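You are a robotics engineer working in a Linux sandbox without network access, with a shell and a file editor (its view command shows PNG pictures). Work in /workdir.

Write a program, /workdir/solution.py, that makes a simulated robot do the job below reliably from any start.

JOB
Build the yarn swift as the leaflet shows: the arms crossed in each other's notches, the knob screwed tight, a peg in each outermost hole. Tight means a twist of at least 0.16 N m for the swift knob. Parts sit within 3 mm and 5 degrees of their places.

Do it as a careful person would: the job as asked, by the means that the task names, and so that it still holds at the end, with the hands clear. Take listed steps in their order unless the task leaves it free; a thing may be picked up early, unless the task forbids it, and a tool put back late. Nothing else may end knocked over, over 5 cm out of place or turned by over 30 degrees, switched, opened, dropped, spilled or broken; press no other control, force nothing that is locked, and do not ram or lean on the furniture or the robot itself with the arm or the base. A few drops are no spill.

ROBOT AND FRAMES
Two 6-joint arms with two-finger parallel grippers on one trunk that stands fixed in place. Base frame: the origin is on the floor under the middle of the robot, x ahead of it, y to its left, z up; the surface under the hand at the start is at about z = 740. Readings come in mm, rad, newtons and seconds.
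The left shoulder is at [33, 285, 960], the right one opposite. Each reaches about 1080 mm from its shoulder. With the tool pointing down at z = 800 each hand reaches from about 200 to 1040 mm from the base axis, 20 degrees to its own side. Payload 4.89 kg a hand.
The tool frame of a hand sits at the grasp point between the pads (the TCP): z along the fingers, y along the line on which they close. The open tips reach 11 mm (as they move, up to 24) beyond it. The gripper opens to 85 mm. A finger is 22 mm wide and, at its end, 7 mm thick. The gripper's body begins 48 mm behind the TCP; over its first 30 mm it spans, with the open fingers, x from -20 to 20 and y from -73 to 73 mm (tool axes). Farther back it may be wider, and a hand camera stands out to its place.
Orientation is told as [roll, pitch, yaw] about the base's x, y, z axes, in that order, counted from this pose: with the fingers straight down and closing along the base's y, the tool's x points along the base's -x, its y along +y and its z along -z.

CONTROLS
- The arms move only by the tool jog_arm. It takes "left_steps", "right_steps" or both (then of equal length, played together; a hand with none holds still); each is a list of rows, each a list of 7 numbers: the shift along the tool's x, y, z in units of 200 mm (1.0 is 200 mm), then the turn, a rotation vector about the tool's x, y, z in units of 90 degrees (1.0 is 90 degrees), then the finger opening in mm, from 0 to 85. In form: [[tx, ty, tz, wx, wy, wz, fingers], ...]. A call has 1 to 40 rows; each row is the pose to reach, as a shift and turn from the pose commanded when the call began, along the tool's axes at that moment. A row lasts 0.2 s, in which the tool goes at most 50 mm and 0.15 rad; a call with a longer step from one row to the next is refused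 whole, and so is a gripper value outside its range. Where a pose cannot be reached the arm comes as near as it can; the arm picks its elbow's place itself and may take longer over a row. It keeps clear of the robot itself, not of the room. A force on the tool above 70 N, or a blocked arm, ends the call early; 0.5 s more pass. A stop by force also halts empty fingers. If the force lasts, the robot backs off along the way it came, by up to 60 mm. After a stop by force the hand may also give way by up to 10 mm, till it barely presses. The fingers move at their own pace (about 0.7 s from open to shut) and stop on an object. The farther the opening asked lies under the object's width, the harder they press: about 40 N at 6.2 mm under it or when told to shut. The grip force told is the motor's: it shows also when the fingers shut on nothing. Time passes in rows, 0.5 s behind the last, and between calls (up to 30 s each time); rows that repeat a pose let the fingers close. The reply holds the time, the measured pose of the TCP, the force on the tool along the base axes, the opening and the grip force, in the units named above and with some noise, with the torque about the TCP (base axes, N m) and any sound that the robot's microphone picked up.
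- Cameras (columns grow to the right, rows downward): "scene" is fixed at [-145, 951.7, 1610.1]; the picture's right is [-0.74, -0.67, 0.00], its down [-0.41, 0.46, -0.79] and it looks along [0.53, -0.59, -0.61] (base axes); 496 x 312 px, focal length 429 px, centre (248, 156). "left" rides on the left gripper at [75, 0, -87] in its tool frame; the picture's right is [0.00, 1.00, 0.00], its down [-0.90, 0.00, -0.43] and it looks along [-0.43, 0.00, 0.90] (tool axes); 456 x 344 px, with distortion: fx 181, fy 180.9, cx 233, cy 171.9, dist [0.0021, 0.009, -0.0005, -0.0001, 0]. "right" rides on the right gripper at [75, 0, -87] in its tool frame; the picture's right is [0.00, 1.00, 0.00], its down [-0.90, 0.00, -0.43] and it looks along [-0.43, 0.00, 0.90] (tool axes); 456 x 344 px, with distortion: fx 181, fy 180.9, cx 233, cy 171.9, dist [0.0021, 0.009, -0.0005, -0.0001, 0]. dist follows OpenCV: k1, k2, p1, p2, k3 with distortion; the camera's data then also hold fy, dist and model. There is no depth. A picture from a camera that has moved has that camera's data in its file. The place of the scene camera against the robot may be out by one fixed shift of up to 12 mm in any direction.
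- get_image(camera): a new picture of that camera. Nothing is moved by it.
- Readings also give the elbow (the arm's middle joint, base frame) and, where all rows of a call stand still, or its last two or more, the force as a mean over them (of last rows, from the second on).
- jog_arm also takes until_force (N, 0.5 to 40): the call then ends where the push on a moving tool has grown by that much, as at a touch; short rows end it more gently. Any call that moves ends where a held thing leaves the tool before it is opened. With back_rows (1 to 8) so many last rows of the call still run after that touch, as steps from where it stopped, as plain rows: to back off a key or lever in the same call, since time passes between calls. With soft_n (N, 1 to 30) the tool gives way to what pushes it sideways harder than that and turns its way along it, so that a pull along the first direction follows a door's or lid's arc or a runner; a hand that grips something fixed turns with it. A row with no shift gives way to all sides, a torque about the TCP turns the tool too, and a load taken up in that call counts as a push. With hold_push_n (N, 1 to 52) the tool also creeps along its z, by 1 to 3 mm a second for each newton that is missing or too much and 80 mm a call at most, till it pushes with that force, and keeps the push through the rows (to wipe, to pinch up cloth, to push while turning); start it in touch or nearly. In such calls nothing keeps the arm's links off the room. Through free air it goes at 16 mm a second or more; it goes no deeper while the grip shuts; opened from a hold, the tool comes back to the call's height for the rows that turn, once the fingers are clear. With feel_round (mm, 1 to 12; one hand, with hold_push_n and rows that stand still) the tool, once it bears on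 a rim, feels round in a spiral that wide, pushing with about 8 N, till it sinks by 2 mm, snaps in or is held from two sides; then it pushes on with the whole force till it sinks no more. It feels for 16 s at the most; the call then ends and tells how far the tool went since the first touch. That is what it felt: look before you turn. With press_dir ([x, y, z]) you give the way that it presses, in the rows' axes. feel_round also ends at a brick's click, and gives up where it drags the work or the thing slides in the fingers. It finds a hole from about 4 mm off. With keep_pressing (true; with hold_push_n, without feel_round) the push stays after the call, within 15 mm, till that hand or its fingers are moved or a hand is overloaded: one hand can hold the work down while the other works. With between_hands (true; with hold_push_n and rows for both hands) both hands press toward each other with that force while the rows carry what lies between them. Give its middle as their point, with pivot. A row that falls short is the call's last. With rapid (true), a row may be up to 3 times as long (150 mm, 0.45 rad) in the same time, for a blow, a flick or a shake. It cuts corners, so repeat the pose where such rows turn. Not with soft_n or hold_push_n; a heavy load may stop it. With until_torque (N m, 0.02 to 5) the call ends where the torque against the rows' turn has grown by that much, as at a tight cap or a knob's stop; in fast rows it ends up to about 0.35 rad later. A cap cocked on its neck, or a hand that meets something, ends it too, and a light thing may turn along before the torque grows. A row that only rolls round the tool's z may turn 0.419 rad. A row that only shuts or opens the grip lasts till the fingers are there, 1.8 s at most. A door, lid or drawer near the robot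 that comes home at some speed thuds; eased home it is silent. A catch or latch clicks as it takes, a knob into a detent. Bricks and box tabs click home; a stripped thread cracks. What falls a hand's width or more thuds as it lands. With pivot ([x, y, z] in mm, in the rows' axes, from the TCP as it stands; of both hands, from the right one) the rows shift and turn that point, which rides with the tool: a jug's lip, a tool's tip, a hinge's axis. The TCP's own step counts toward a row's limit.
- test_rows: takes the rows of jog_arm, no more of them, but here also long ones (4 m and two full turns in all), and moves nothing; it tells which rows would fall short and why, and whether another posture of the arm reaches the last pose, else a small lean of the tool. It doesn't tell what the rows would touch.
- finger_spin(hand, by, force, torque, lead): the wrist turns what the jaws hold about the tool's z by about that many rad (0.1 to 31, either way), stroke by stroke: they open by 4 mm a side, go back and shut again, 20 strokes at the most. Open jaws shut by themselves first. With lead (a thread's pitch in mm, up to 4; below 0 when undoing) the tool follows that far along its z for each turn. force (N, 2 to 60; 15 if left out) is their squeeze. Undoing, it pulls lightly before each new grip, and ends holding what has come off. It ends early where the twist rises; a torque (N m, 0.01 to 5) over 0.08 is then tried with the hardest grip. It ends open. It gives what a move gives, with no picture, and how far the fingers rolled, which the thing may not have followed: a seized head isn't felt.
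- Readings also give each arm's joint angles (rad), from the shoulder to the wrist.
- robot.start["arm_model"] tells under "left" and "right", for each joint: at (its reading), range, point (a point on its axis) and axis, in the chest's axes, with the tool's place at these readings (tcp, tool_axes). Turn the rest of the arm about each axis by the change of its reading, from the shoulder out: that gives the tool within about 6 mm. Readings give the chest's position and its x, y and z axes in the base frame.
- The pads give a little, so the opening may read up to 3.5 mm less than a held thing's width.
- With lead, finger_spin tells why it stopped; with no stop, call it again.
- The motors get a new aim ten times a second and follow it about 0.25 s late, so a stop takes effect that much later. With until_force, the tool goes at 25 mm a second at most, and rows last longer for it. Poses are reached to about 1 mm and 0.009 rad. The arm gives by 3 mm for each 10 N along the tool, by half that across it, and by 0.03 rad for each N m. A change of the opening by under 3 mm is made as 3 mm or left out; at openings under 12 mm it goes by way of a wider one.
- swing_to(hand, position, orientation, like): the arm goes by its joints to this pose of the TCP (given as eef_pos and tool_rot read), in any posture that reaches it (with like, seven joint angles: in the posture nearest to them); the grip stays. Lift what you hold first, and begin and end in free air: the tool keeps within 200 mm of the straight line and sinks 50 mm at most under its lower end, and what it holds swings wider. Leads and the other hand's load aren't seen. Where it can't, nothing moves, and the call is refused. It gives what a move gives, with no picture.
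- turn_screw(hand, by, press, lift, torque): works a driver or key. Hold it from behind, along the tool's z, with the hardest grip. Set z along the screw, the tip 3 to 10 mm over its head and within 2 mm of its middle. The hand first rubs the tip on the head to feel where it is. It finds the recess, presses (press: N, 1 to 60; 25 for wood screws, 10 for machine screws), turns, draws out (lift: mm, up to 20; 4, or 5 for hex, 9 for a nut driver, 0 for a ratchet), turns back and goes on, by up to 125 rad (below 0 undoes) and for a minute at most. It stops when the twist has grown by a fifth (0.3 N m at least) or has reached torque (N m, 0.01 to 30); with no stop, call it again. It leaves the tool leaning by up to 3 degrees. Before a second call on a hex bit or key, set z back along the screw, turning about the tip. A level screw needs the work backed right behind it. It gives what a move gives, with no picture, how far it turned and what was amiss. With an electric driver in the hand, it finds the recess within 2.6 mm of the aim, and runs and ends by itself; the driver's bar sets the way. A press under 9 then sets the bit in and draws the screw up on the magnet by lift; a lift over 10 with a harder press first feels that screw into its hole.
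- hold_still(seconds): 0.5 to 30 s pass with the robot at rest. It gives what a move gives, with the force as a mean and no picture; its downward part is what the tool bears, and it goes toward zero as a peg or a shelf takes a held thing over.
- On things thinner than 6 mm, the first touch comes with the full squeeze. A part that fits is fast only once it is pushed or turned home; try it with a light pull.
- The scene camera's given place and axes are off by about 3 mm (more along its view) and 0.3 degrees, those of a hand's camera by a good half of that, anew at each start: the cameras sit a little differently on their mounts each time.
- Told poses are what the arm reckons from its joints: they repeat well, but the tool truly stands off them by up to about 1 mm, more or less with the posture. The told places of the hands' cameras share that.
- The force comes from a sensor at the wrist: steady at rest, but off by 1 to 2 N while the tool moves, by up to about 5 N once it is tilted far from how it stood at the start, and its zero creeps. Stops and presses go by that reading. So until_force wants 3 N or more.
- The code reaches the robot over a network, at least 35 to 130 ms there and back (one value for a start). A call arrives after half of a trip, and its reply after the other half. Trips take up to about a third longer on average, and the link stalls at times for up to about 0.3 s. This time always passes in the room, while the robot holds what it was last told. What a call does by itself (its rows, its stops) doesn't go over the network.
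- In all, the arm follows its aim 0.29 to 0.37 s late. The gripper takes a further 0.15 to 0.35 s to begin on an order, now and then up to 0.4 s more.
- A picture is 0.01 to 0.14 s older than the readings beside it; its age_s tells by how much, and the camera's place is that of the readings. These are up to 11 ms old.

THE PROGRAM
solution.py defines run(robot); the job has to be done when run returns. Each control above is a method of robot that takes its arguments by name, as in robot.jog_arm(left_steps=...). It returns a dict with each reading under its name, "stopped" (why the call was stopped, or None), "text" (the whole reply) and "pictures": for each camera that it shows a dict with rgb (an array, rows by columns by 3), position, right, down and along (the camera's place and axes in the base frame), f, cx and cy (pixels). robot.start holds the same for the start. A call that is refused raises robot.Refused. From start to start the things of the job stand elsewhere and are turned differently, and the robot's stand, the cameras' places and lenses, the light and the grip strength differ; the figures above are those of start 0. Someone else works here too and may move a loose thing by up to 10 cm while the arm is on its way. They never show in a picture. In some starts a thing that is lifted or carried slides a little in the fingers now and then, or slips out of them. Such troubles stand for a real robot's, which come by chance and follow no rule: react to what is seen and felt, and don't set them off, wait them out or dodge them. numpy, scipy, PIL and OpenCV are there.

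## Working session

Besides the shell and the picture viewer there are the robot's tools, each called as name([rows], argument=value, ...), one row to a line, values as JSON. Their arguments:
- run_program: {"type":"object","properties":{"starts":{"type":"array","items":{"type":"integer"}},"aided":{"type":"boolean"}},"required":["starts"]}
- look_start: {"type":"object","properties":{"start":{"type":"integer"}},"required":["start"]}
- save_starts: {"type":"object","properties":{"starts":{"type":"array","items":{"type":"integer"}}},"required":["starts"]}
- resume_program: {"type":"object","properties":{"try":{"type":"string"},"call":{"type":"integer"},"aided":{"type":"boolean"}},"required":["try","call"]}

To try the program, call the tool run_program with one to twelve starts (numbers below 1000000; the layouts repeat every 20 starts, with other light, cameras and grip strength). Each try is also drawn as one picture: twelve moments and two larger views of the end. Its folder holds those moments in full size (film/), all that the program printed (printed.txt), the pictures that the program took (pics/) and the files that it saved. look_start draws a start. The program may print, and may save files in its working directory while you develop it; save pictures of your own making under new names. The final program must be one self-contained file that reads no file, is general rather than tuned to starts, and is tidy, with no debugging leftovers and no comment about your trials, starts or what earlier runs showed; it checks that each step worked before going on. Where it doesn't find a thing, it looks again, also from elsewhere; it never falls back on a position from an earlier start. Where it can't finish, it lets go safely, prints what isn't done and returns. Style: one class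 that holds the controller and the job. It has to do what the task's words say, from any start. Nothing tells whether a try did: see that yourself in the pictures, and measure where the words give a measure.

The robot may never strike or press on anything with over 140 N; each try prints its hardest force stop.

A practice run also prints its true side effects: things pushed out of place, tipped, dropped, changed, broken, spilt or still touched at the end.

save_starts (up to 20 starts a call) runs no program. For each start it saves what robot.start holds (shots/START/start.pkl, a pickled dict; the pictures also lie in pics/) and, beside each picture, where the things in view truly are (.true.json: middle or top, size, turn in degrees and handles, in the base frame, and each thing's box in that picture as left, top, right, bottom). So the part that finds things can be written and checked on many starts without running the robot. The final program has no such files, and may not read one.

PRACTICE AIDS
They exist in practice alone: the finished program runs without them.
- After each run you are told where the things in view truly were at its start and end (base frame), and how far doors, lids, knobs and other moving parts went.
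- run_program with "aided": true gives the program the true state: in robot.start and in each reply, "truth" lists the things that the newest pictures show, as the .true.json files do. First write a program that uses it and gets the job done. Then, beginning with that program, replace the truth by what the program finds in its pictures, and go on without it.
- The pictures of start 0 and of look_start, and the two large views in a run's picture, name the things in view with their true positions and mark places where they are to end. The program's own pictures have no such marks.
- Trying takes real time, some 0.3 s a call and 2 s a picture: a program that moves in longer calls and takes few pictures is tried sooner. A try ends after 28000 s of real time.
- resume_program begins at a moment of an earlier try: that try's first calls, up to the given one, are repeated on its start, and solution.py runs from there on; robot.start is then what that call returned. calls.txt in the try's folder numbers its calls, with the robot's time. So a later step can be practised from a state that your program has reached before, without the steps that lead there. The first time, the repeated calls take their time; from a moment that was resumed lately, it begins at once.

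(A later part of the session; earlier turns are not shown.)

```bash
cd /workdir && sed -n 1,430p src/c_job.py
```

```text
# ---------------------------------------------------------------- the job

HANDS = ("left", "right")
ARM_BASES = {"left": np.array([60.0, 420.0]), "right": np.array([60.0, -420.0])}
REACH = 860
WRIST_YAWS = np.radians(np.arange(-120, 121, 15))
ARMS = ("lower", "upper")
PEGS = tuple(f"peg {number}" for number in range(4))
SEATS = {"bush": 45, "lower": 57, "upper": 57, "washer": 75, "knob": 88.5}
STEPS = ("foot", *SEATS, "tightening", *PEGS)
SPINDLE_TOP = 93
KNOB_HOME = 81
THREAD_PITCH = 1.25
KNOB_TORQUE = 0.24
PEG_RADIUS = 160
PEG_DEPTH = 16
GREATEST_LEAN = 0.8


class Setback(Exception):
    """Something went wrong that a new attempt may mend."""


def usual_hand(name):
    return "left" if name in ("foot", *ARMS) else "right"


def other_hand(hand):
    return HANDS[1 - HANDS.index(hand)]


def downward(x, y, z, yaw=0.0, pitch=0.0):
    """A tool pose with the fingers down; a positive pitch raises the camera's side."""
    return level(x, y, z, yaw) @ DOWN @ pose_of(turn=(0, pitch, 0))


def raised(pose, height):
    return pose_of(UP * height) @ pose


def distance(one, other):
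    return np.linalg.norm(one[:3, 3] - other[:3, 3])


def lean_of(held):
    """How far the underside of a held thing is turned from the fingers' direction toward the camera."""
    return np.arctan2(-held[0, 2], -held[2, 2])


def between(start, end, share):
    """A pose on the way; the wrist goes round by way of its middle position."""
    first, last = (inverse(level(*pose[:3, 3], yaw_of(pose))) @ pose for pose in (start, end))
    lean = first @ pose_of(turn=share * turn_of(inverse(first) @ last))
    return level(*(start + share * (end - start))[:3, 3], yaw_of(start) + share * (yaw_of(end) - yaw_of(start))) @ lean


def path(poses, stride, turn):
    """Evenly spaced poses along straight lines through the given ones."""
    steps = []
    for start, end in zip(poses, poses[1:]):
        level_turn = abs(yaw_of(end) - yaw_of(start))
        lean = np.linalg.norm(turn_of(inverse(level(0, 0, 0, yaw_of(end) - yaw_of(start)) @ start) @ end))
        count = int(np.ceil(max(distance(start, end) / stride, 1.1 * np.hypot(level_turn, lean) / turn) - 1e-6))
        steps += [between(start, end, (k + 1) / count) for k in range(count)]
    return steps or [poses[-1]]


def gap(points, pose, boxes):
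    """The least distance from the points to boxes that are given in the frame of a pose."""
    local = place(inverse(pose), points)[:, None]
    outside = np.maximum(boxes[..., 0] - local, local - boxes[..., 1]).clip(0)
    return np.sqrt((outside ** 2).sum(-1).min(initial=1e6))


def tips_height(tool, width):
    return place(tool, lattice((-11, 11), (-width / 2, width / 2), [fingertip(width)]))[:, 2].min()


class SwiftBuilder:
    def __init__(self, robot):
        self.robot, self.reading = robot, robot.start
        self.aim = {hand: self.measured(hand) for hand in HANDS}
        self.opening = dict.fromkeys(HANDS, 85.0)
        self.told_mount = {hand: inverse(self.aim[hand]) @ camera_pose(robot.start["pictures"][hand]) for hand in HANDS}
        self.mount = dict(self.told_mount)
        self.calibrated = set()
        self.load = dict.fromkeys(HANDS)
        self.at = {}
        self.astray = set()
        self.done = []
        self.table = self.clutter = self.direction = None
        self.holes = {}

    # ---- moving

    def measured(self, hand):
        pose = pose_of(self.reading[hand + "_eef_pos"])
        pose[:3, :3] = Rotation.from_euler("xyz", self.reading[hand + "_tool_rot"]).as_matrix()
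        return pose @ DOWN

    def rows(self, hand, poses):
        shifts = [inverse(self.aim[hand]) @ pose for pose in poses]
        return {hand + "_steps": [np.r_[shift[:3, 3] / 200, turn_of(shift) / (np.pi / 2), self.opening[hand]].tolist()
                                  for shift in shifts]}

    def move(self, hand, *poses, opening=None, stride=45, **options):
        """Moves a hand straight through the poses. Returns whether it got there."""
        if opening is not None:
            self.opening[hand] = opening
        steps = path([self.aim[hand], *poses], stride, 0.145) + [poses[-1]] if poses else [self.aim[hand]]
        for first in range(0, len(steps), 40):
            batch = steps[first:first + 40]
            self.reading = self.robot.jog_arm(**self.rows(hand, batch), **options)
            now = self.measured(hand)
            arrived = not self.reading["stopped"] and distance(now, batch[-1]) < 6
            self.aim[hand] = between(batch[-1], now, 0.3 if poses and not options else 0) if arrived else now
            self.check_hold(hand)
            if not arrived:
                return False
        return True

    def check_hold(self, hand):
        load = self.load[hand]
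        if load and ("left the tool" in (self.reading["stopped"] or "")
                     or abs(self.reading[hand + "_opening"] - shape_of(load.name).width + 1) > 4):
            self.load[hand], self.at[load.name] = None, self.aim[hand] @ load.pose
            self.astray.add(load.name)
            raise Setback(f"the {load.name} is not in the fingers")

    def feel(self, hand, pose, force):
        """Moves gently to a pose and returns how far short of it something was touched."""
        self.move(hand, pose, stride=5, until_force=force)
        return distance(self.measured(hand), pose)

    def reaches(self, hand, pose, above=0):
        """Whether the hand can come down to a pose from that far above it."""
        if abs(yaw_of(pose)) > 2.25 or np.linalg.norm(place(pose, (0, 0, -140))[:2] - ARM_BASES[hand]) > REACH + 60:
            return False
        self.make_way(hand)
        start = self.aim[hand]
        lifted = raised(start, max(0, min(pose[2, 3] + above, 920) - start[2, 3]))
        steps = path([start, lifted, raised(pose, above), pose], 300, 0.9)
        return "fall short" not in self.robot.test_rows(**self.rows(hand, steps))["text"]

    def obstacles(self, *ignored):
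        return np.vstack([place(pose, shape_of(name).bulk) for name, pose in self.at.items()
                          if name not in ignored and name not in self.astray] + [np.zeros((1, 3))])

    def clearance(self, hand, poses, points, opening=None):
        """How near the gripper and its load come to the points at any of the poses."""
        boxes, load, least = gripper_boxes(self.opening[hand] if opening is None else opening), self.load[hand], 100.0
        if load:
            boxes, bulk = gripper_boxes(shape_of(load.name).width), shape_of(load.name).bulk
            hull = np.stack([bulk.min(0), bulk.max(0)], -1)[None]
        for pose in poses:
            near = points[np.linalg.norm(points[:, :2] - pose[:2, 3], axis=1) < 330]
            least = min(least, gap(near, pose, boxes), gap(near, pose @ load.pose, hull) if load else least)
        return least

    def headroom(self, hand, pose):
        """How far the finger tips and the load are above the table at a pose."""
        load = self.load[hand]
        lowest = place(pose @ load.pose, shape_of(load.name).bulk)[:, 2].min() if load else np.inf
        return min(lowest, tips_height(pose, shape_of(load.name).width if load else self.opening[hand])) - TABLE

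    def route(self, hand, goal):
        """The lowest way to a pose that keeps clear of all that is known: up, across and down."""
        start, points, best = self.aim[hand], self.obstacles(), (-np.inf, None)
        lowest = max(start[2, 3], goal[2, 3])
        aside = np.linalg.norm((goal - start)[:2, 3]) + 100 * np.linalg.norm(turn_of(inverse(start) @ goal))
        if aside < 6:
            return [goal]
        for height in np.arange(lowest, max(lowest + 1, 1090), 20):
            first, last = (raised(pose, height - pose[2, 3]) for pose in (start, goal))
            turned, moved = last.copy(), first.copy()
            turned[:3, 3], moved[:3, 3] = first[:3, 3], last[:3, 3]
            for across in ([first, last], [first, turned, last], [first, moved, last]):
                steps = path(across, 20, 0.1)
                room = min(self.clearance(hand, steps, points), *(self.headroom(hand, step) for step in steps))
                if room > best[0]:
                    best = room, across + [goal]
                if room > 14:
                    return best[1]
        return best[1]

    def travel(self, hand, goal, opening=None):
        self.make_way(hand)
        if not self.move(hand, *self.route(hand, goal), opening=opening):
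            raise Setback(f"the {hand} hand was held up on its way")

    def park(self, hand):
        rest = downward(330, ARM_BASES[hand][1] * 1.45, 1040)
        if distance(self.aim[hand], rest) > 20:
            self.move(hand, *self.route(hand, rest))

    def make_way(self, hand):
        self.park(other_hand(hand))

    def choose(self, hand, poses, points, above, costs=0.0, opening=None):
        """Of several tool poses, one in reach with room round it that takes little turning, and that room."""
        room = np.array([self.clearance(hand, [pose], points, opening) for pose in poses])
        turning = np.array([abs(yaw_of(pose) - yaw_of(self.aim[hand])) + abs(yaw_of(pose)) for pose in poses])
        for index in np.argsort(costs + 1.5 * turning - np.minimum(room, 30) + 20 * (6 - room).clip(0))[:60]:
            if self.reaches(hand, poses[index], above):
                return poses[index], room[index]
        raise Setback(f"a place is out of the {hand} hand's reach")

    # ---- seeing

    def look(self, hand):
        picture = self.robot.get_image(camera=hand)["pictures"][hand]
        tool = camera_pose(picture) @ inverse(self.told_mount[hand])
        return make_view(picture, tool, self.mount[hand], self.reading[hand + "_opening"])

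    def without(self, view, names):
        for name in set(names) & set(self.at) - self.astray:
            view = masked(view, shape_of(name).pieces, self.at[name])
        return view

    def survey(self, rows=(430, 640), height=1100):
        """Pictures of the whole table from both hands."""
        views = []
        for hand in HANDS:
            self.move(hand, raised(self.aim[hand], max(0, 1040 - self.aim[hand][2, 3])))
        for x in rows:
            for hand, y in sorted((("left", 250), ("right", -280)), key=lambda stand: abs(self.aim[stand[0]][1, 3] - stand[1] * 2), reverse=True):
                self.move(hand, downward(x, y, height), opening=85)
                views.append(self.look(hand))
        return views

    def circle(self, hand, x, y, stations):
        """Pictures of a place from all round; a station is a yaw, a height and a step toward the camera."""
        views = []
        for yaw, height, step in stations:
            goals = (downward(x, y, TABLE + height + extra, yaw) @ pose_of((step, 0, 0)) for extra in (0, 40, 80))
            goal = next((goal for goal in goals if self.clearance(hand, [goal], self.obstacles(), 85) > 10), None)
            if goal is not None and self.reaches(hand, goal):
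                self.travel(hand, goal, opening=85)
                views.append(self.look(hand))
        return views

    def inset(self, points):
        """How far inside the table's edges the points lie."""
        return -(points[..., :2] @ self.table[:, :2].T + self.table[:, 2]).max(-1)

    def spot(self, views, name, middle=(600, 0), span=(400, 680), z=TABLE, avoid=()):
        """The best match for a thing on the table: its rough pose and the score."""
        shape = shape_of(name)
        pattern = block_pattern(SOCKETS[[PEGS.index(peg) for peg in self.in_block()]]) if name == "block" and self.in_block() else shape.pattern
        found = match(views, pattern, shape.yaws, middle, np.array(span), z, cell=2.0 if shape.spacing < 2 else 3.0)
        score = found.score.ravel() - (self.inset(found.places) < 5)
        if "leaflet" in self.at:
            behind = place(inverse(self.at["leaflet"]), found.places)
            score -= np.where(np.abs(behind[:, 1]) < 220, 1.0, 0.003 * behind[:, 0]) * (behind[:, 0] > 0)
        for other in set(avoid) & set(self.at):
            score -= (np.abs(place(inverse(self.at[other]), found.places)[:, :2]) < (shape_of(other).bulk[:, 0].max(), 28)).all(1)
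        best = score.argmax()
        return Record(pose=level(*found.places[best], found.yaw.ravel()[best]), score=score[best])

    def take_stock(self):
        """Finds the table and everything on it, from further places too if something is missing."""
        views, xs, ys = [], np.arange(150, 1100, 5.0), np.arange(-900, 900, 5.0)
        places = lattice(xs, ys, [TABLE])[:, :2]
        for rows, height in (((430, 640), 1100), ((530, 740), 1060), ((360, 600), 1140)):
            views += self.survey(rows, height)
            bare = np.max([chart([view], "table", TABLE, xs, ys)[0] for view in views], axis=0) > 0.5
            solid = cv2.morphologyEx(bare.astype(np.uint8), cv2.MORPH_OPEN, np.ones((7, 7)))
            self.table, self.at, missing = ConvexHull(places[solid.ravel() > 0]).equations, {}, []
            for name in ("leaflet", "foot", *ARMS, "block", "board", "bush", "washer", "knob"):
                found = self.spot(views, name, z=TABLE + 16 * (name == "washer"), avoid={"upper": ["lower"], "board": ["block"]}.get(name, ()))
                if found.score > 0.5:
                    self.at[name] = found.pose
                elif name != "board":
                    missing.append(name)
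            if not missing:
                break
        else:
            raise Setback("not found: " + ", ".join(missing))
        self.at.update({peg: self.socket(peg) for peg in PEGS})
        if np.less(*(max(notch_depth(view, self.at[name]) for view in views) for name in ARMS)):
            self.at["lower"], self.at["upper"] = self.at["upper"], self.at["lower"]
        covered = places[~bare.ravel()]
        self.clutter = covered[cKDTree(self.obstacles()[:, :2]).query(covered)[0] > 20]

    def socket(self, peg):
        return level(*place(self.at["block"], (SOCKETS[PEGS.index(peg)], 0, 7)))

    def in_block(self):
        return [peg for peg in PEGS if peg in self.at and peg not in self.astray and distance(self.at[peg], self.socket(peg)) < 5]

    def note(self, name, pose):
        """Keeps a thing's new pose; what stands on it goes along."""
        riders = self.in_block() if name == "block" else set(self.done) & set(self.at) - {name} if name == "foot" else []
        if name == "block":
            pose = pose @ level(0, 0, 0, np.pi * round((yaw_of(self.at[name]) - yaw_of(pose)) / np.pi))
        if name == "foot":
            pose = level(*pose[:2, 3], TABLE)
        for rider in riders:
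            self.at[rider] = pose @ inverse(self.at[name]) @ self.at[rider]
        self.at[name] = pose
        self.astray.discard(name)

    def in_front_of(self, name):
        """The things that stand on or over a thing and hide some of its outline."""
        return self.in_block() if name == "block" else [step for step in self.done if step not in (name, "foot")]

    def measure(self, view, name):
        """Fits a thing that is about where it was to a view. Returns whether it is there."""
        shape, pose = shape_of(name), self.at[name]
        view = self.without(view, self.in_front_of(name))
        flat = name not in ("foot", "block") and tilt_of(pose) < 0.02 and pose[2, 3] < TABLE + 17
        spread = (4, 4, 4 * flat, 0, 0, 0.04)
        shifts = (0, -8, 8) if name in ARMS else (0,)
        found = best_fit([view], shape, [pose @ pose_of((shift, 0, 0)) for shift in shifts], spread, 7)
        print(name, "measured", np.round(found.pose[:3, 3], 1), round(found.quality, 2))
        if found.quality < shape.quality:
            return False
        if flat:
            pose, eye = found.pose, view.camera[:3, 3]
            support = min((TABLE, TABLE + 8, TABLE + 16), key=lambda z: abs(z - pose[2, 3]))
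            pose[:3, 3] += (pose[:3, 3] - eye) * (support - pose[2, 3]) / (pose[2, 3] - eye[2])
            found = fit([view], shape, pose, (2, 2, 0, 0, 0, 0.04), 3)
        self.note(name, found.pose)
        return True

    def identify(self, views, name, near):
        """The best fit for a thing close to a place, however it lies and whatever it lies on."""
        shape, upright = shape_of(name), name in ("foot", "block")
        alike = [self.without(view, set(ARMS if name in ARMS else PEGS) - {name}) for view in views] if name in ARMS + PEGS else views
        spots = [self.spot(alike, name, near, 60, TABLE + z) for z in ((0,) if upright else (0, 9, 18, 36, 57, 66, 75))]
        poses = []
        for found in sorted(spots, key=lambda found: -found.score)[:3]:
            for tilt in shape.tilts:
                turns = [0] if np.sin(tilt) < 0.1 else (0, np.pi) if name in PEGS else np.arange(12) * np.pi / 6
                shifts = (0, -12, 12, -24, 24) if name in ARMS else (0, -5, 5) if name in PEGS else (0,)
                poses += [resting(shape, found.pose @ level(shift, 0, 0, turn), tilt) for turn in turns for shift in shifts]
        views = [self.without(view, self.in_front_of(name)) for view in views] if upright else views
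        found = best_fit(views, shape, poses, (4, 4, 0, 0, 0, 0.05) if upright else (4, 4, 4, 0.15, 0.15, 0.15), 6)
        print(name, "identified", np.round(found.pose[:3, 3], 1), np.round(found.pose[:3, 2], 2), round(found.quality, 2), [round(float(s.score), 2) for s in spots])
        return found

    def search(self, name):
        """Looks for a thing that has left its place: round there first, then all over the table."""
        self.astray.add(name)
        middle, span = self.at[name][:2, 3], 200
        for rows in (None, (430, 640), (360, 540, 720)):
            if rows:
                views, middle, span = self.survey(rows), (600, 0), (400, 680)
            else:
                views = self.circle(self.nearest_hand(middle), *middle, [(0, 280, 30), (1.2, 280, 30)])
            if not views:
                continue
            alike = set(ARMS if name in ARMS else PEGS if name in PEGS else ()) - {name}
            views = [self.without(view, alike) for view in views]
            rough = max((self.spot(views, name, middle, span, TABLE + z) for z in (0, 18, 66)), key=lambda found: found.score)
            print(name, "searched", np.round(rough.pose[:3, 3]), round(float(rough.score), 2))
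            if rough.score > 0.3:
                near = rough.pose[:2, 3]
                height = 200 if name in ARMS else 150
                views = self.circle(self.nearest_hand(near), *near, [(yaw, height, 0) for yaw in (1.8, 0, -1.8)]) or views
                found = self.identify(views, name, near)
                if found.quality > 0.8 * shape_of(name).quality:
                    return self.note(name, found.pose)
            if name in PEGS and self.stands_in_socket(views, name):
                return self.note(name, self.socket(name))
        raise Setback(f"the {name} was not found")

    def stands_in_socket(self, views, peg):
        shaft = place(self.socket(peg), lattice([0], [0], np.arange(35, 100, 4)))
        shares = []
        for view in views:
            pixels = project(view, shaft)
            seen = sample(view.clear, pixels) > 0.99
            if seen.sum() > 5:
                shares.append(likeness(sample(view.colour, pixels)[seen], "red").mean())
        return min(shares, default=0) > 0.5

    def nearest_hand(self, xy):
        """A calibrated hand that can look at a place."""
        return min(self.calibrated or HANDS, key=lambda hand: np.linalg.norm(xy - ARM_BASES[hand]))

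    def calibrate(self, hand):
        """Finds how the hand's camera really sits, from views of the foot's rim all round."""
        shape = SHAPES["foot"]
        self.locate(hand, "foot")
        x, y, _ = self.at["foot"][:3, 3]
        views = self.circle(hand, x, y, ((0, 135, 0), (-1.7, 135, 0), (-1.7, 250, -30), (1.7, 250, 40), (1.7, 135, 0)))
        if len(views) < 3:
            raise Setback(f"the {hand} hand cannot go round the foot")
        edges = [find_edges(view, shape, fit([view], shape, self.at["foot"], (5, 5, 3, 0, 0, 0), 8).pose, 2) for view in views]

        def mount(change):
            return self.told_mount[hand] @ pose_of(change[:3], change[3:6])

        def residuals(change):
            for edge in edges:
                edge.view.camera = edge.view.tool @ mount(change)
            return np.concatenate([misses(edge, level(x + change[6], y + change[7], TABLE)) - change[8] for edge in edges])

        change, spread = np.zeros(9), np.array([2, 2, 3, 0.004, 0.004, 0.004, 5, 5, 0.2])
        weight = 0.1 * np.concatenate([edge.weight for edge in edges])
        for tolerance in (5, 1.5):
            change = solve(residuals, weight, spread, change, tolerance)
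        if np.percentile(np.abs(residuals(change)), 85) > 0.9:
            raise Setback(f"the {hand} camera's views of the foot do not agree")
        self.mount[hand] = mount(change)
        self.calibrated.add(hand)
        self.note("foot", level(x + change[6], y + change[7], TABLE))

    def find_foot(self, hand, view):
        """Measures the foot in a view; looks from higher up if it is not where it was."""
        for _ in range(3):
            found = fit([self.without(view, self.in_front_of("foot"))], SHAPES["foot"], self.at["foot"], (3, 3, 0, 0, 0, 0), 6)
            print("foot seen", np.round(found.pose[:2, 3], 1), round(found.quality, 2))
            if found.quality > 0.6:
                return self.note("foot", found.pose)
            self.move(hand, raised(self.aim[hand], max(0, 1000 - self.aim[hand][2, 3])))
            view = self.check_load(hand) if self.load[hand] else self.look(hand)
            rough = self.spot([view], "foot", self.at["foot"][:2, 3], 150)
            if rough.score > 0.3:
                self.note("foot", rough.pose)
        self.astray.add("foot")
        raise Setback("the foot is not where it was")

    def find_arm(self, view, name):
        """Measures how far an arm on the spindle has turned, and the cross with it."""
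        view = self.without(view, set(self.done) - {"foot", "bush", name})
        hub = level(*self.at["foot"][:2, 3], TABLE + SEATS[name], yaw_of(self.at[name]))
```

```bash
cd /workdir && sed -n 431,900p src/c_job.py
```

```text
        for turn in sorted(np.radians(np.arange(-42, 43, 3)), key=abs):
            found = fit([view], SHAPES[name], hub @ level(0, 0, 0, turn), (0.7, 0.7, 0.4, 0.003, 0.006, 0.05), 6)
            if found.quality > 0.85 * SHAPES[name].quality:
                print(name, "seen", np.round((found.pose - hub)[:3, 3], 1), round(np.degrees(yaw_of(inverse(hub) @ found.pose)), 1), round(found.quality, 2))
                swing = hub @ level(0, 0, 0, yaw_of(inverse(hub) @ found.pose)) @ inverse(hub)
                self.at.update({part: swing @ self.at[part] for part in ARMS + PEGS if part in self.done})
                self.at[name] = found.pose
                return
        raise Setback(f"the {name} arm was not made out on the spindle")

    def check_load(self, hand):
        """Finds where the load sits in the fingers. Returns the view without it."""
        view, load = self.look(hand), self.load[hand]
        shape, pads = shape_of(load.name), view.tool @ pose_of((0, 0, 15))
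        pose = view.tool @ load.pose
        found = fit([view], shape, pose, (0.8, 1, 3, 0.003, 0.015, 0.003), 3, pads)
        slides = [pose_of((x, 0, z), (0, lean, 0)) for x, z in ((0, 0), (-3, 0), (3, 0), (0, 5)) for lean in (0, -0.1, 0.1)]
        slid = best_fit([view], shape, [pads @ slide @ inverse(pads) @ pose for slide in slides], (3, 1, 4, 0.06, 0.1, 0.01), 3, pads)
        print(load.name, "in hand", np.round((inverse(view.tool) @ found.pose)[:3, 3] - load.pose[:3, 3], 1), round(found.quality, 2),
              np.round((inverse(view.tool) @ slid.pose)[:3, 3] - load.pose[:3, 3], 1), np.round(np.degrees((inverse(view.tool) @ slid.pose)[:2, 2]), 1), round(slid.quality, 2))
        if slid.quality > found.quality + 0.1:
            found = slid
        load.pose, load.quality = inverse(view.tool) @ found.pose, found.quality
        return masked(view, shape.pieces, found.pose)

    # ---- handling

    def grasps(self, name):
        """The tool poses that would hold a thing where it lies."""
        pose, shape = self.at[name], shape_of(name)
        tilt, toward = tilt_of(pose), np.arctan2(pose[1, 2], pose[0, 2])
        if name in ARMS:
            return [pose @ level(0, 0, 0, flip) @ pose_of(shape.hold + UP * shape.depth) @ DOWN for flip in (0, np.pi)]
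        if np.sin(tilt) < 0.15:
            turns = [(yaw, pitch) for yaw in WRIST_YAWS for pitch in ((0, 0.12, 0.25) if tilt < 1 else (0, GREATEST_LEAN))]
        else:
            turns = [(toward, min(tilt, GREATEST_LEAN)), (toward, min(tilt, 0.4)), (toward, 0),
                     (toward + np.pi, 0), (toward + np.pi, -min(tilt, 0.4))]
        floor = max(TABLE + 0.8, place(pose, shape.bulk)[:, 2].min() - 2.5)
        tools = [downward(*place(pose, shape.hold), *turn) @ pose_of((0, 0, -shape.depth)) for turn in turns]
        return [raised(tool, max(0, floor - tips_height(tool, shape.width))) for tool in tools]

    def best_grasp(self, hand, name, *ignored):
        grasps, shape = self.grasps(name), shape_of(name)
        points = self.obstacles(name, *ignored)
        points = points[points[:, 2] > place(self.at[name], shape.bulk)[:, 2].min() + 2]
        leans = np.array([abs(lean_of(inverse(grasp) @ self.at[name])) for grasp in grasps])
        return self.choose(hand, grasps, points, 100, 100 * np.minimum(leans, 0.3) + 25 * leans, shape.width + 18)

    def hand_for(self, name):
        """The hand on the thing's usual side, or the other one if only that reaches it."""
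        usual = usual_hand(name)
        return usual if any(self.reaches(usual, grasp, 100) for grasp in self.grasps(name)) else other_hand(usual)

    def locate(self, hand, name):
        """Measures a thing from above and then from close by. Returns the grasp that the hand ends over."""
        opening = shape_of(name).width + 18
        for _ in range(5):
            sought = "block" if name in self.in_block() else name
            for height in (130, 75 if name == "foot" else 62 if sought == "block" else 45):
                grasp, room = self.best_grasp(hand, name)
                if room < 3 and height < 100:
                    self.uncover(hand, name)
                    break
                self.travel(hand, raised(grasp, height), opening)
                before = self.at[name]
                if not self.measure(self.look(hand), sought):
                    self.search(sought)
                    break
            else:
                if np.linalg.norm((before - self.at[name])[:2, 3]) < 5:
                    return min(self.grasps(name), key=lambda other: np.linalg.norm(turn_of(inverse(grasp) @ other)))
        raise Setback(f"the {name} could not be got at")

    def uncover(self, hand, name):
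        raise Setback(f"there is no room to grasp the {name}")

    def pick(self, hand, name):
        shape, grasp = shape_of(name), self.locate(hand, name)
        self.move(hand, raised(grasp, self.aim[hand][2, 3] - grasp[2, 3]))
        if self.feel(hand, grasp, 6) > 3:
            self.move(hand, raised(self.aim[hand], 60))
            self.astray.add(name)
            raise Setback(f"the fingers met something on their way to the {name}")
        self.move(hand, opening=0)
        pose = self.at.pop(name)
        held = inverse(grasp) @ pose
        held[::2, 3] = (inverse(self.measured(hand)) @ pose)[::2, 3]
        self.load[hand] = Record(name=name, pose=held, quality=1.0)
        try:
            self.check_hold(hand)
        except Setback:
            self.move(hand, opening=shape.width + 18)
            self.move(hand, raised(self.aim[hand], 60))
            raise

    def release(self, hand):
        load, self.load[hand] = self.load[hand], None
        self.at[load.name] = self.measured(hand) @ load.pose
        self.move(hand, opening=shape_of(load.name).width + 18)
        self.move(hand, raised(self.aim[hand], 65))

    def free_room(self, sites, *ignored):
        """How far each of these places on the table is from all that stands there."""
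        return cKDTree(np.vstack([self.clutter, self.obstacles(*ignored)[:, :2]])).query(sites)[0]

    def put_down(self, hand):
        """Lays the load on a free place, as nearly upright as the hand can lean; a peg goes back to the block."""
        load = self.load[hand]
        shape, lean = shape_of(load.name), lean_of(load.pose)
        if load.name in PEGS and abs(lean) < 0.5:
            goals = [self.socket(load.name) @ level(0, 0, 0, yaw) @ inverse(load.pose) for yaw in WRIST_YAWS]
            goal, _ = self.choose(hand, goals, self.obstacles("block"), 30)
        else:
            tilt = next((tilt for tilt in shape.tilts if abs(lean) - tilt < GREATEST_LEAN + 0.05), shape.tilts[-1])
            pitch = np.clip(np.copysign(tilt, lean) - lean, -0.5, GREATEST_LEAN)
            yaws = WRIST_YAWS[::2] if not tilt else (-0.5, 0, 0.5) if lean > 0 else (-2.1, 2.1)
            height = -self.headroom(hand, downward(0, 0, 0, 0, pitch))
            sites = lattice(np.arange(320, 760, 30), np.arange(-510, 511, 30), [0])[:, :2]
            spans = np.array([np.linalg.norm(sites - ARM_BASES[user], axis=1) for user in (hand, usual_hand(load.name))])
            costs = ((110 - np.minimum(self.free_room(sites), self.inset(sites))).clip(0) + np.abs(spans - 540).max(0).clip(180) / 2
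                     + 0.03 * np.linalg.norm(sites - self.aim[hand][:2, 3], axis=1))
            order = np.argsort(costs)[:25]
            goals = [downward(*sites[index], height, yaw, pitch) for index in order for yaw in yaws]
            goal, _ = self.choose(hand, goals, self.obstacles(), 30, np.repeat(costs[order], len(yaws)))
        self.travel(hand, raised(goal, 30))
        self.feel(hand, raised(goal, -2), 4)
        self.release(hand)
        if not (load.name in PEGS and abs(lean) < 0.5):
            self.astray.add(load.name)

    # ---- the steps

    def plan(self, movable):
        """Chooses the foot's place and the lower arm's direction so that the cross has room."""
        here = self.at["foot"][:2, 3]
        steps = np.arange(-260, 261, 10) if movable else [0]
        sites = here + lattice(steps, steps, [0])[:, :2]
        moves = np.linalg.norm(sites - here, axis=1)
        cost = (moves > 0) * (30 + 0.15 * moves + 4 * (100 - self.free_room(sites, "foot")).clip(0))
        cost += 4 * (np.linalg.norm(sites - ARM_BASES["left"], axis=1) - REACH + 50).clip(0)

        def crowding(name, margin, direction):
            points = place(self.at[name], shape_of(name).bulk)
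            points = points[np.abs(points[:, 2] - TABLE - 60) < 10] if name == "leaflet" else points
            offset = np.unique(np.round(points[:, :2] / 10), axis=0) * 10 - sites[:, None]
            along, across = np.abs(offset @ direction), offset @ (-direction[1], direction[0])
            room = np.hypot((along - 165).clip(0), across).min(1)
            return (margin - room).clip(0) + 0.02 * (2 * margin - room).clip(0)

        def exposure(ends):
            overreach = np.linalg.norm(ends - ARM_BASES["right"], axis=1) - REACH + 10
            return 3 * overreach.clip(0) + 0.4 * (50 - self.inset(ends)).clip(0)

        margins = {"leaflet": 55, "knob": 55, "washer": 55, **dict.fromkeys(PEGS, 65)}
        yaws = np.radians(np.arange(0, 180, 5))
        directions = np.c_[np.cos(yaws), np.sin(yaws)]
        bars = np.array([sum(2 * crowding(name, margin, direction) for name, margin in margins.items())
                         + sum(exposure(sites + side * PEG_RADIUS * direction) for side in (-1, 1)) for direction in directions])
        total = cost + bars + np.roll(bars, len(yaws) // 2, axis=0) + [3 * crowding("upper", 45, direction) for direction in directions]
        turn, site = np.unravel_index(total.argmin(), total.shape)
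        print("plan", np.round(here), np.round(sites[site]), np.degrees(yaws[turn]), round(total.min(), 1))
        self.direction = yaws[turn]
        return sites[site]

    def stand_foot(self):
        """Calibrates both cameras on the foot and stands it where the cross has room."""
        for hand in HANDS:
            if hand not in self.calibrated:
                self.calibrate(hand)
            site = self.plan(movable=True)
            if np.linalg.norm(site - self.at["foot"][:2, 3]) > 5:
                carrier = "left" if hand == "left" else self.hand_for("foot")
                self.pick(carrier, "foot")
                goals = [level(*site, TABLE, yaw) @ inverse(self.load[carrier].pose) for yaw in WRIST_YAWS]
                goal, _ = self.choose(carrier, goals, self.obstacles(), 20)
                self.travel(carrier, raised(goal, 16))
                self.feel(carrier, raised(goal, -1), 8)
                self.release(carrier)
                self.locate(carrier, "foot")

    def seat(self, name):
        """The pose that a part is to have on the swift."""
        if name in PEGS:
            carrier, side = self.holes[name]
            return level(*place(self.at[carrier], (side * PEG_RADIUS, 0, 18 - PEG_DEPTH)))
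        yaw = self.direction if name == "lower" else yaw_of(self.at["lower"]) + np.pi / 2 if name == "upper" else 0
        return level(*self.at["foot"][:2, 3], TABLE + SEATS[name], yaw)

    def find_seat(self, hand, view, name):
        self.find_foot(hand, view)
        if name in PEGS or name == "upper":
            self.find_arm(view, self.holes[name][0] if name in PEGS else "lower")

    def seatings(self, name, held):
        """The tool poses that would bring a held part to its seat."""
        if name in ARMS:
            return [self.seat(name) @ level(0, 0, 0, flip) @ inverse(held) for flip in (0, np.pi)]
        tool = self.seat(name) @ inverse(held)
        return [self.seat(name) @ level(0, 0, 0, yaw - yaw_of(tool)) @ inverse(held) for yaw in WRIST_YAWS]

    def insert(self, hand):
        """Lowers the load onto its seat by touch, aiming anew by a picture for each try."""
        load = self.load[hand]
        name = load.name
        height = PEG_DEPTH + 9 if name in PEGS else SPINDLE_TOP + 6 - SEATS[name]
        force, allowed = (4, 3) if name in PEGS else (6, 2) if name == "knob" else (10, 4)
        nudges = [0, 0, 1.2, -1.2, 2.4, -2.4]
        for _ in range(10):
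            goal, _ = self.choose(hand, self.seatings(name, load.pose), self.obstacles("foot", "bush", "washer", *ARMS * (name not in ARMS)), height)
            self.travel(hand, raised(goal, height))
            view = self.check_load(hand)
            if load.quality < 0.8 * shape_of(name).quality:
                raise Setback(f"the {name} was not made out in the fingers")
            self.find_seat(hand, view, name)
            goal = min(self.seatings(name, load.pose), key=lambda pose: abs(yaw_of(pose) - yaw_of(goal)))
            print("correction", np.round(raised(goal, height)[:3, 3] - self.aim[hand][:3, 3], 1))
            if distance(raised(goal, height), self.aim[hand]) > 5:
                continue
            goal = pose_of(place(level(0, 0, 0, yaw_of(goal)), (nudges.pop(0), 0, 0))) @ goal
            self.move(hand, raised(goal, height))
            short = self.feel(hand, raised(goal, -1.5), force) - 1.5
            print("short", round(short, 1), self.reading[hand + "_ft_force"], bool(self.reading["stopped"]))
            if short < allowed and (name not in PEGS or self.in_hole(hand, name)):
                return
            self.move(hand, raised(self.aim[hand], height - short), stride=10)
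            if not nudges:
                break
        raise Setback(f"the {name} would not go into its place")

    def in_hole(self, hand, peg):
        """Whether a lowered peg went into its hole rather than pushing the arm's end down."""
        carrier, side = self.holes[peg]
        view = self.without(self.check_load(hand), set(self.done) - {"foot", "bush", carrier})
        found = fit([view], SHAPES[carrier], self.at[carrier], (0.7, 0.7, 0.4, 0.01, 0.03, 0.02), 6)
        offset = place(inverse(found.pose) @ view.tool @ self.load[hand].pose, (0, 0, 0)) - (side * PEG_RADIUS, 0, 18 - PEG_DEPTH)
        print("in hole", np.round(offset, 1), round(found.quality, 2))
        return found.quality > 0.6 and np.linalg.norm(offset[:2]) < 4 and offset[2] < 6

    def sits(self, hand, name, height=None):
        """Checks in a picture, or a second one, that a part sits on its seat."""
        shape = shape_of(name)
        for turn in (0, 1.2):
            seat, yaw = self.seat(name), yaw_of(self.aim[hand])
            over = place(seat, shape.hold * UP + UP * (shape.depth + 65))
            goals = [downward(*over, wrapped(yaw + side * turn)) for side in (-1, 1)] + [downward(*over)]
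            self.travel(hand, self.choose(hand, goals, self.obstacles(name), 0, np.array([0, 0, 30]))[0])
            view = self.look(hand)
            self.find_seat(hand, masked(view, shape.pieces, seat), name)
            seat = self.seat(name) if height is None else level(*seat[:2, 3], TABLE + height)
            found = fit([view], shape, seat, (1.5, 1.5, 3, 0.02, 0.02, 0.02), 4)
            offset = (found.pose - seat)[:3, 3]
            print(name, "sits", np.round(offset, 1), round(np.degrees(tilt_of(found.pose)), 1), round(found.quality, 2))
            if found.quality > 0.85 * shape.quality and np.linalg.norm(offset[:2]) < 3 and abs(offset[2]) < 3.6 and tilt_of(found.pose) < 0.08:
                self.note(name, level(*seat[:3, 3], yaw_of(found.pose)))
                return True
        return False

    def add(self, name):
        """Fetches a part and puts it on its seat."""
        if name in self.astray:
            self.search(name)
        if name == "lower":
            self.plan(movable=False)
        hand = self.hand_for(name)
        self.pick(hand, name)
        lean = lean_of(self.load[hand].pose)
        if not -0.3 < lean < (GREATEST_LEAN + 0.1 if name in PEGS else 0.5):
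            print("turning over", lean)
            self.put_down(hand)
            raise Setback(f"the {name} had to be turned over")
        self.insert(hand)
        self.release(hand)
        if not self.sits(hand, name):
            self.astray.add(name)
            raise Setback(f"the {name} does not sit on its seat")

    def tighten(self):
        """Screws the knob down till the twist rises, and checks that it has gone home."""
        hand, shape = "right", SHAPES["knob"]
        x, y, z = self.at["knob"][:3, 3]
        grip = shape.hold[2] + shape.depth
        self.travel(hand, downward(x, y, z + grip + 40), shape.width + 18)
        self.feel(hand, downward(x, y, z + grip), 6)
        rolled = 0.0
        while rolled < 50:
            self.reading = self.robot.finger_spin(hand=hand, by=8.4 if rolled < 30 else 4.2, force=15, torque=KNOB_TORQUE, lead=THREAD_PITCH)
            self.aim[hand], self.opening[hand] = self.measured(hand), self.reading[hand + "_opening"]
            rolled += self.reading["fingers rolled"]
            reason = self.reading["stopped"] or ""
            print("spin", round(rolled, 1), self.reading[hand + "_eef_pos"], self.reading[hand + "_tool_rot"], reason)
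            if reason:
                break
            height = max(z - rolled * THREAD_PITCH / (2 * np.pi), TABLE + KNOB_HOME)
            self.move(hand, downward(x, y, height + grip, yaw_of(self.aim[hand])))
        self.move(hand, opening=shape.width + 18)
        self.move(hand, raised(self.aim[hand], 65))
        if not self.sits(hand, "knob", KNOB_HOME):
            if not self.sits(hand, "knob", (KNOB_HOME + SEATS["knob"]) / 2 + 1):
                self.done.remove("knob")
                self.astray.add("knob")
            raise Setback("the knob has not gone home")
        if "torque asked" not in reason:
            raise Setback("the knob is not tight")
        self.find_arm(self.look(hand), "upper")
        holes = [(carrier, side) for carrier in ARMS for side in (-1, 1)]
        holes.sort(key=lambda hole: -distance(self.at[hole[0]] @ pose_of((hole[1] * PEG_RADIUS, 0, 0)), self.at["block"]))
        self.holes = dict(zip(PEGS, holes))

    def do(self, step):
        for hand in HANDS:
            if self.load[hand]:
                self.put_down(hand)
        if self.clutter is None:
            self.take_stock()
        if "foot" in self.astray:
            self.search("foot")
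        if step == "foot":
            self.stand_foot()
        elif step == "tightening":
            self.tighten()
        else:
            self.add(step)
        self.done.append(step)

    def build(self):
        setbacks = []
        while len(self.done) < len(STEPS):
            step = next(step for step in STEPS if step not in self.done)
            try:
                self.do(step)
            except (Setback, self.robot.Refused) as trouble:
                print("SETBACK", step, trouble)
                setbacks.append(step)
                if setbacks.count(step) > 7:
                    print(f"Stopped: {trouble}. Not done:", ", ".join(step for step in STEPS if step not in self.done))
                    break
        for hand in HANDS:
            try:
                if self.load[hand]:
                    self.put_down(hand)
            except (Setback, self.robot.Refused):
                if self.load[hand]:
                    self.feel(hand, raised(self.aim[hand], -self.headroom(hand, self.aim[hand])), 4)
                    self.release(hand)
            self.park(hand)


def run(robot):
    SwiftBuilder(robot).build()
```

```bash
cd /workdir && ls runs | tail -20 && ls runs/014_start12 | grep -v '^v' | head -30 && cut -c1-220 runs/014_start12/log.txt | sed -n 1,75p; cat dev/tv.py; cat dev/t_show.py; cat dev/t_trouble.py
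```

```text
011_start4
012_start1
012_start10
012_start11
012_start12
012_start13
012_start14
012_start15
012_start3
012_start4
012_start5
012_start8
012_start9
013_start0
014_start11
014_start12
014_start13
014_start15
014_start3
014_start9
calls.txt
film
film.png
log.txt
pics
printed.txt
s000_foot.pkl
s066_bush.pkl
s086_lower.pkl
s099_lower.pkl
s160_lower.pkl
s200_upper.pkl
s212_upper.pkl
s247_washer.pkl
s268_knob.pkl
s288_tightening.pkl
s305_peg0.pkl
s329_peg1.pkl
s390_peg2.pkl
s411_peg3.pkl
solution.py
-- foot t 0.0 call 0
v1rc4 v2lc6 v3rc8 v4lc10 v5lc14 foot measured [754.6  49.7 740. ] 1.0
v6lc17 foot measured [754.9  50.2 740. ] 1.0
v7lc20 v8lc23 v9lc26 plan [754.  51.] [554. -89.] 29.999999999999996 91.9
v10lc31 foot measured [753.4  51.  740. ] 0.85
v11lc34 foot measured [753.5  51.2 740. ] 0.92
v12lc45 foot measured [553.9 -90.5 740.1] 1.0
v13lc48 foot measured [554.  -90.2 740. ] 1.0
v14rc52 foot measured [551.6 -91.6 740. ] 1.0
v15rc55 foot measured [552.  -91.8 740. ] 1.0
v16rc58 v17rc61 v18rc64 plan [553. -90.] [553. -90.] 29.999999999999996 25.5
-- bush t 72.4 call 66
v19rc70 bush measured [607.2  18.1 736.7] 0.79
v20rc73 bush measured [607.2  19.  739.5] 0.81
v21rc79 bush in hand [ 1.2 -1.1  0.4] 0.86 [ 1.7 -1.1 -0.3] [-1.   0.5] 0.86
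foot seen [553.5 -90.5] 1.0
correction [ 1.8 -0.2  0.4]
short -0.6 [-0.2, -0.3, 3.2] False
v22rc86 foot seen [553.1 -90.4] 1.0
bush sits [0.1 0.3 2. ] 0.4 0.71
-- lower t 95.3 call 86
plan [553. -90.] [553. -90.] 29.999999999999996 25.6
v23lc91 lower measured [633.1 226.7 740.1] 0.98
v24lc94 lower measured [632.6 227.3 740.5] 0.98
  !! 99 jog_arm t 112.7 ['stopped in row 4 (left hand): the held thing left the tool; the commanded pose is now the measured one']
SETBACK lower the lower is not in the fingers
-- lower t 112.7 call 99
v25lc102 v26lc105 lower searched [633. 228. 740.] 0.98
v27lc108 v28lc111 v29lc114 lower identified [631.3 227.6 739.9] [-0.01 -0.05  1.  ] 0.85 [0.96, 0.91, 0.81, 0.57, 0.35, 0.28, 0.26]
plan [553. -90.] [553. -90.] 29.999999999999996 25.6
v30lc118 lower measured [631.6 227.2 739.9] 0.97
v31lc121 lower measured [631.3 227.9 739.9] 0.96
v32lc127 lower in hand [ 0.1  0.4 -0.4] 0.91 [ 0.  -0.1 -0.3] [-0.5  2.3] 0.97
foot seen [554.1 -90.1] 1.0
correction [ 1.2  0.1 -0.3]
short 21.9 [-1.4, 0.3, -1.3] True
v33lc133 lower in hand [-0.  -0.2 -0.4] 0.9 [-0.1 -0.5 -0.3] [-0.5  1. ] 0.93
foot seen [553.9 -90.2] 1.0
correction [-0.3  0.2 -0.6]
short 22.1 [-1.0, 2.6, -1.9] True
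v34lc139 lower in hand [-0. -0. -0.] 0.91 [-0.1 -0.3  0. ] [-0.5  1. ] 0.92
foot seen [553.9 -90.3] 1.0
correction [ 0. -0. -0.]
short 22.7 [-1.4, 1.0, 0.5] True
v35lc145 lower in hand [ 0. -0. -0.] 0.92 [ 0.  -0.2 -0. ] [-0.2  0.8] 0.94
foot seen [554.1 -90. ] 1.0
correction [-0.   0.5 -0. ]
short 22.2 [-0.4, 2.0, -1.9] True
v36lc151 lower in hand [ 0. -0.  0.] 0.91 [ 0.  -0.2 -0. ] [-0.1  0.8] 0.94
foot seen [554.1 -90. ] 1.0
correction [-0.   0.1 -0. ]
short 23.3 [-2.1, 0.4, 0.4] True
v37lc157 lower in hand [ 0. -0. -0.] 0.9 [-0.  -0.2  0. ] [-0.4  0.7] 0.89
foot seen [554.2 -90.1] 1.0
correction [-0.  -0.3 -0. ]
short 22.3 [0.9, 3.0, -2.3] True
SETBACK lower the lower would not go into its place
-- lower t 186.0 call 160
v38lc168 v39lc171 lower searched [593.  87. 740.] 0.97
v40lc174 v41lc177 v42lc180 lower identified [589.9  89.5 740.1] [-0.   -0.05  1.  ] 0.9 [0.96, 0.87, 0.8, 0.54, 0.35, 0.29, 0.25]
plan [554. -90.] [554. -90.] 35.0 24.9
v43lc184 lower measured [590.2  89.5 740. ] 0.99
v44lc187 lower measured [589.9  90.1 740. ] 0.98
v45lc193 lower in hand [ 0.2  0.4 -0.2] 0.9 [ 0.2 -0.2 -0.2] [-0.5  2.6] 0.94
foot seen [553.9 -90. ] 1.0
correction [ 0.2 -0.3 -0.3]
short 0.9 [-0.7, 1.8, 5.1] False
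v46lc200 foot seen [554.  -90.3] 1.0
lower sits [-0.2  0.3  0.6] 0.2 0.93
-- upper t 242.6 call 200
v47lc204 upper measured [641.8 348.5 740.1] 0.99
v48lc207 upper measured [641.5 348.9 740.4] 0.97
  !! 212 jog_arm t 254.9 ['heard: thud', 'stopped in row 6 (left hand): the held thing left the tool; the commanded pose is now the measured one']
SETBACK upper the upper is not in the fingers
-- upper t 254.9 call 212
import sys,pickle,glob,numpy as np,cv2
exec(open('/workdir/src/a_head.py').read())
import os
if os.path.exists('/workdir/src/b_shapes.py'): exec(open('/workdir/src/b_shapes.py').read())
def toolpose(st,h):
    P=np.eye(4); P[:3,:3]=Rotation.from_euler('xyz',st[h+'_tool_rot']).as_matrix(); P[:3,3]=st[h+'_eef_pos']; return P@DOWN
def loadv(f):
    d=pickle.load(open(f,'rb')); pic=d['pic']; st=d['st']; C=camera_pose(pic)
    h=min(('left','right'),key=lambda h:np.linalg.norm(C[:3,3]-st[h+'_eef_pos']))
    T=toolpose(st,h); v=make_view(pic,T,inverse(T)@C,st[h+'_opening']); v.truth=d['truth']; v.hand=h; v.raw=pic['rgb']; return v
def overlay(v,items,S=4,box=None,edges=True):
    im=cv2.resize(v.raw,None,fx=S,fy=S,interpolation=cv2.INTER_CUBIC); allp=[]
    for shape,pose in items:
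        e=find_edges(v,shape,pose,2); pts,px,n=outline(v,shape,pose); allp.append(px)
        for p,q,w in zip(px,e.pixels,e.weight):
            cv2.circle(im,tuple(np.round((p+.5)*S-.5).astype(int).tolist()),1,(255,0,0),-1)
            if edges and w>.3: cv2.circle(im,tuple(np.round((q+.5)*S-.5).astype(int).tolist()),1,(0,255,0),-1)
    if box:
        c=(np.vstack(allp).min(0)+np.vstack(allp).max(0))/2*S if len(np.vstack(allp)) else np.array([900,700])
        im=cv2.getRectSubPix(im,(box,box),(float(round(c[0])),float(round(c[1]))))
    return im
def sheet(ims,cols,f='/workdir/dev/a.png'):
    ims=list(ims)
    while len(ims)%cols: ims.append(ims[0]*0)
    cv2.imwrite(f,np.vstack([np.hstack(ims[i:i+cols]) for i in range(0,len(ims),cols)])[...,::-1])
def loadr(f,mount=None):
    d=pickle.load(open(f,'rb')); pic=dict(d['pic']); pic['rgb']=cv2.imdecode(pic['rgb'],1)
    v=make_view(pic,d['tool'],d['mount'] if mount is None else mount,d['opening']); v.truth=d['truth']; v.hand=d['hand']; v.raw=pic['rgb']; v.d=Record(**d); return v
def loadp(f,told,mount):
    d=pickle.load(open(f,'rb')); pic=d['pic']; st=d['st']; C=camera_pose(pic)
    h=min(('left','right'),key=lambda h:np.linalg.norm(C[:3,3]-st[h+'_eef_pos']))
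    v=make_view(pic,C@inverse(told),mount,st[h+'_opening']); v.truth=d['truth']; v.hand=h; v.raw=pic['rgb']; return v
import sys; exec(open('/workdir/dev/tv.py').read())
ims=[]
for a in sys.argv[1:]:
    r,n=a.split(':'); v=loadr(glob.glob(f'/workdir/runs/{r}/v{int(n):03d}.pkl')[0]); d=v.d
    items=[(shape_of(k),p) for k,p in d.at.items() if shape_of(k).pieces]
    if d.load: items.append((shape_of(d.load['name']),d.tool@d.load['pose']))
    S=2; im=cv2.resize(v.raw,None,fx=S,fy=S,interpolation=cv2.INTER_CUBIC)
    for sh,p in items:
        try:
            for q in outline(v,sh,p)[1]: cv2.circle(im,tuple(np.round((q+.5)*S-.5).astype(int).tolist()),1,(255,0,0),-1)
        except Exception as e: pass
    cv2.putText(im,a,(5,18),0,.6,(255,255,0),2); ims.append(im)
    if d.load and d.truth:
        for t in d.truth:
            l=place(inverse(d.tool),t['centre'])
            if np.linalg.norm(l)<60: print(a,t['name'],'in tool',l.round(1),'tilt',t['tilt'],'model',place(d.load['pose'],(0,0,shape_of(d.load['name']).bulk[:,2].max()/2)).round(1))
sheet(ims,2)
import sys; exec(open('/workdir/dev/tv.py').read())
NM={'foot':'swift foot','bush':'bearing bush','washer':'brass washer','knob':'swift knob','lower':'swift arm','upper':'swift arm','peg':'yarn peg','block':'yarn peg block'}
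for run in sys.argv[1:]:
  for r in sorted(glob.glob(f'/workdir/runs/{run}*')):
    out=[]; seen={}
    for f in sorted(glob.glob(r+'/v*.pkl')):
        d=Record(**pickle.load(open(f,'rb')))
        if not d.truth: continue
        if d.load:
            n=d.load['name']; sh=shape_of(n); h=sh.bulk[:,2].max()/2
            c=[(np.linalg.norm(place(inverse(d.tool),t['centre'])),t) for t in d.truth if t['name']==NM[n.split()[0]]]
            if c:
                t=min(c,key=lambda c:c[0])[1]; l=place(inverse(d.tool),t['centre']); nom=np.array([np.sign(l[0])*sh.hold[0],0,sh.hold[2]+sh.depth-h])
                tilt=min(t['tilt'],180-t['tilt'])
                if np.abs(l-nom).max()>1.6 or tilt>1: out.append(f"{f[-7:-4]} {n} slid {(l-nom).round(1)} tilt {tilt} tool {np.degrees(np.arccos(-d.tool[2,2])):.0f}")
        for t in d.truth:
            k=t['name']+(str(round(t['tilt']/180)) if 'arm' in t['name'] else '')
            if 'yarn peg'==k or 'reel' in k: continue
            if k in seen and np.linalg.norm(np.subtract(t['centre'],seen[k]))>4 and t['centre'][2]<790 and seen[k][2]<790: out.append(f"{f[-7:-4]} {k} moved {np.subtract(t['centre'],seen[k])} {d.who}")
            seen[k]=t['centre']
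    print(r.split('/')[-1],*out,sep='\n   ')
```

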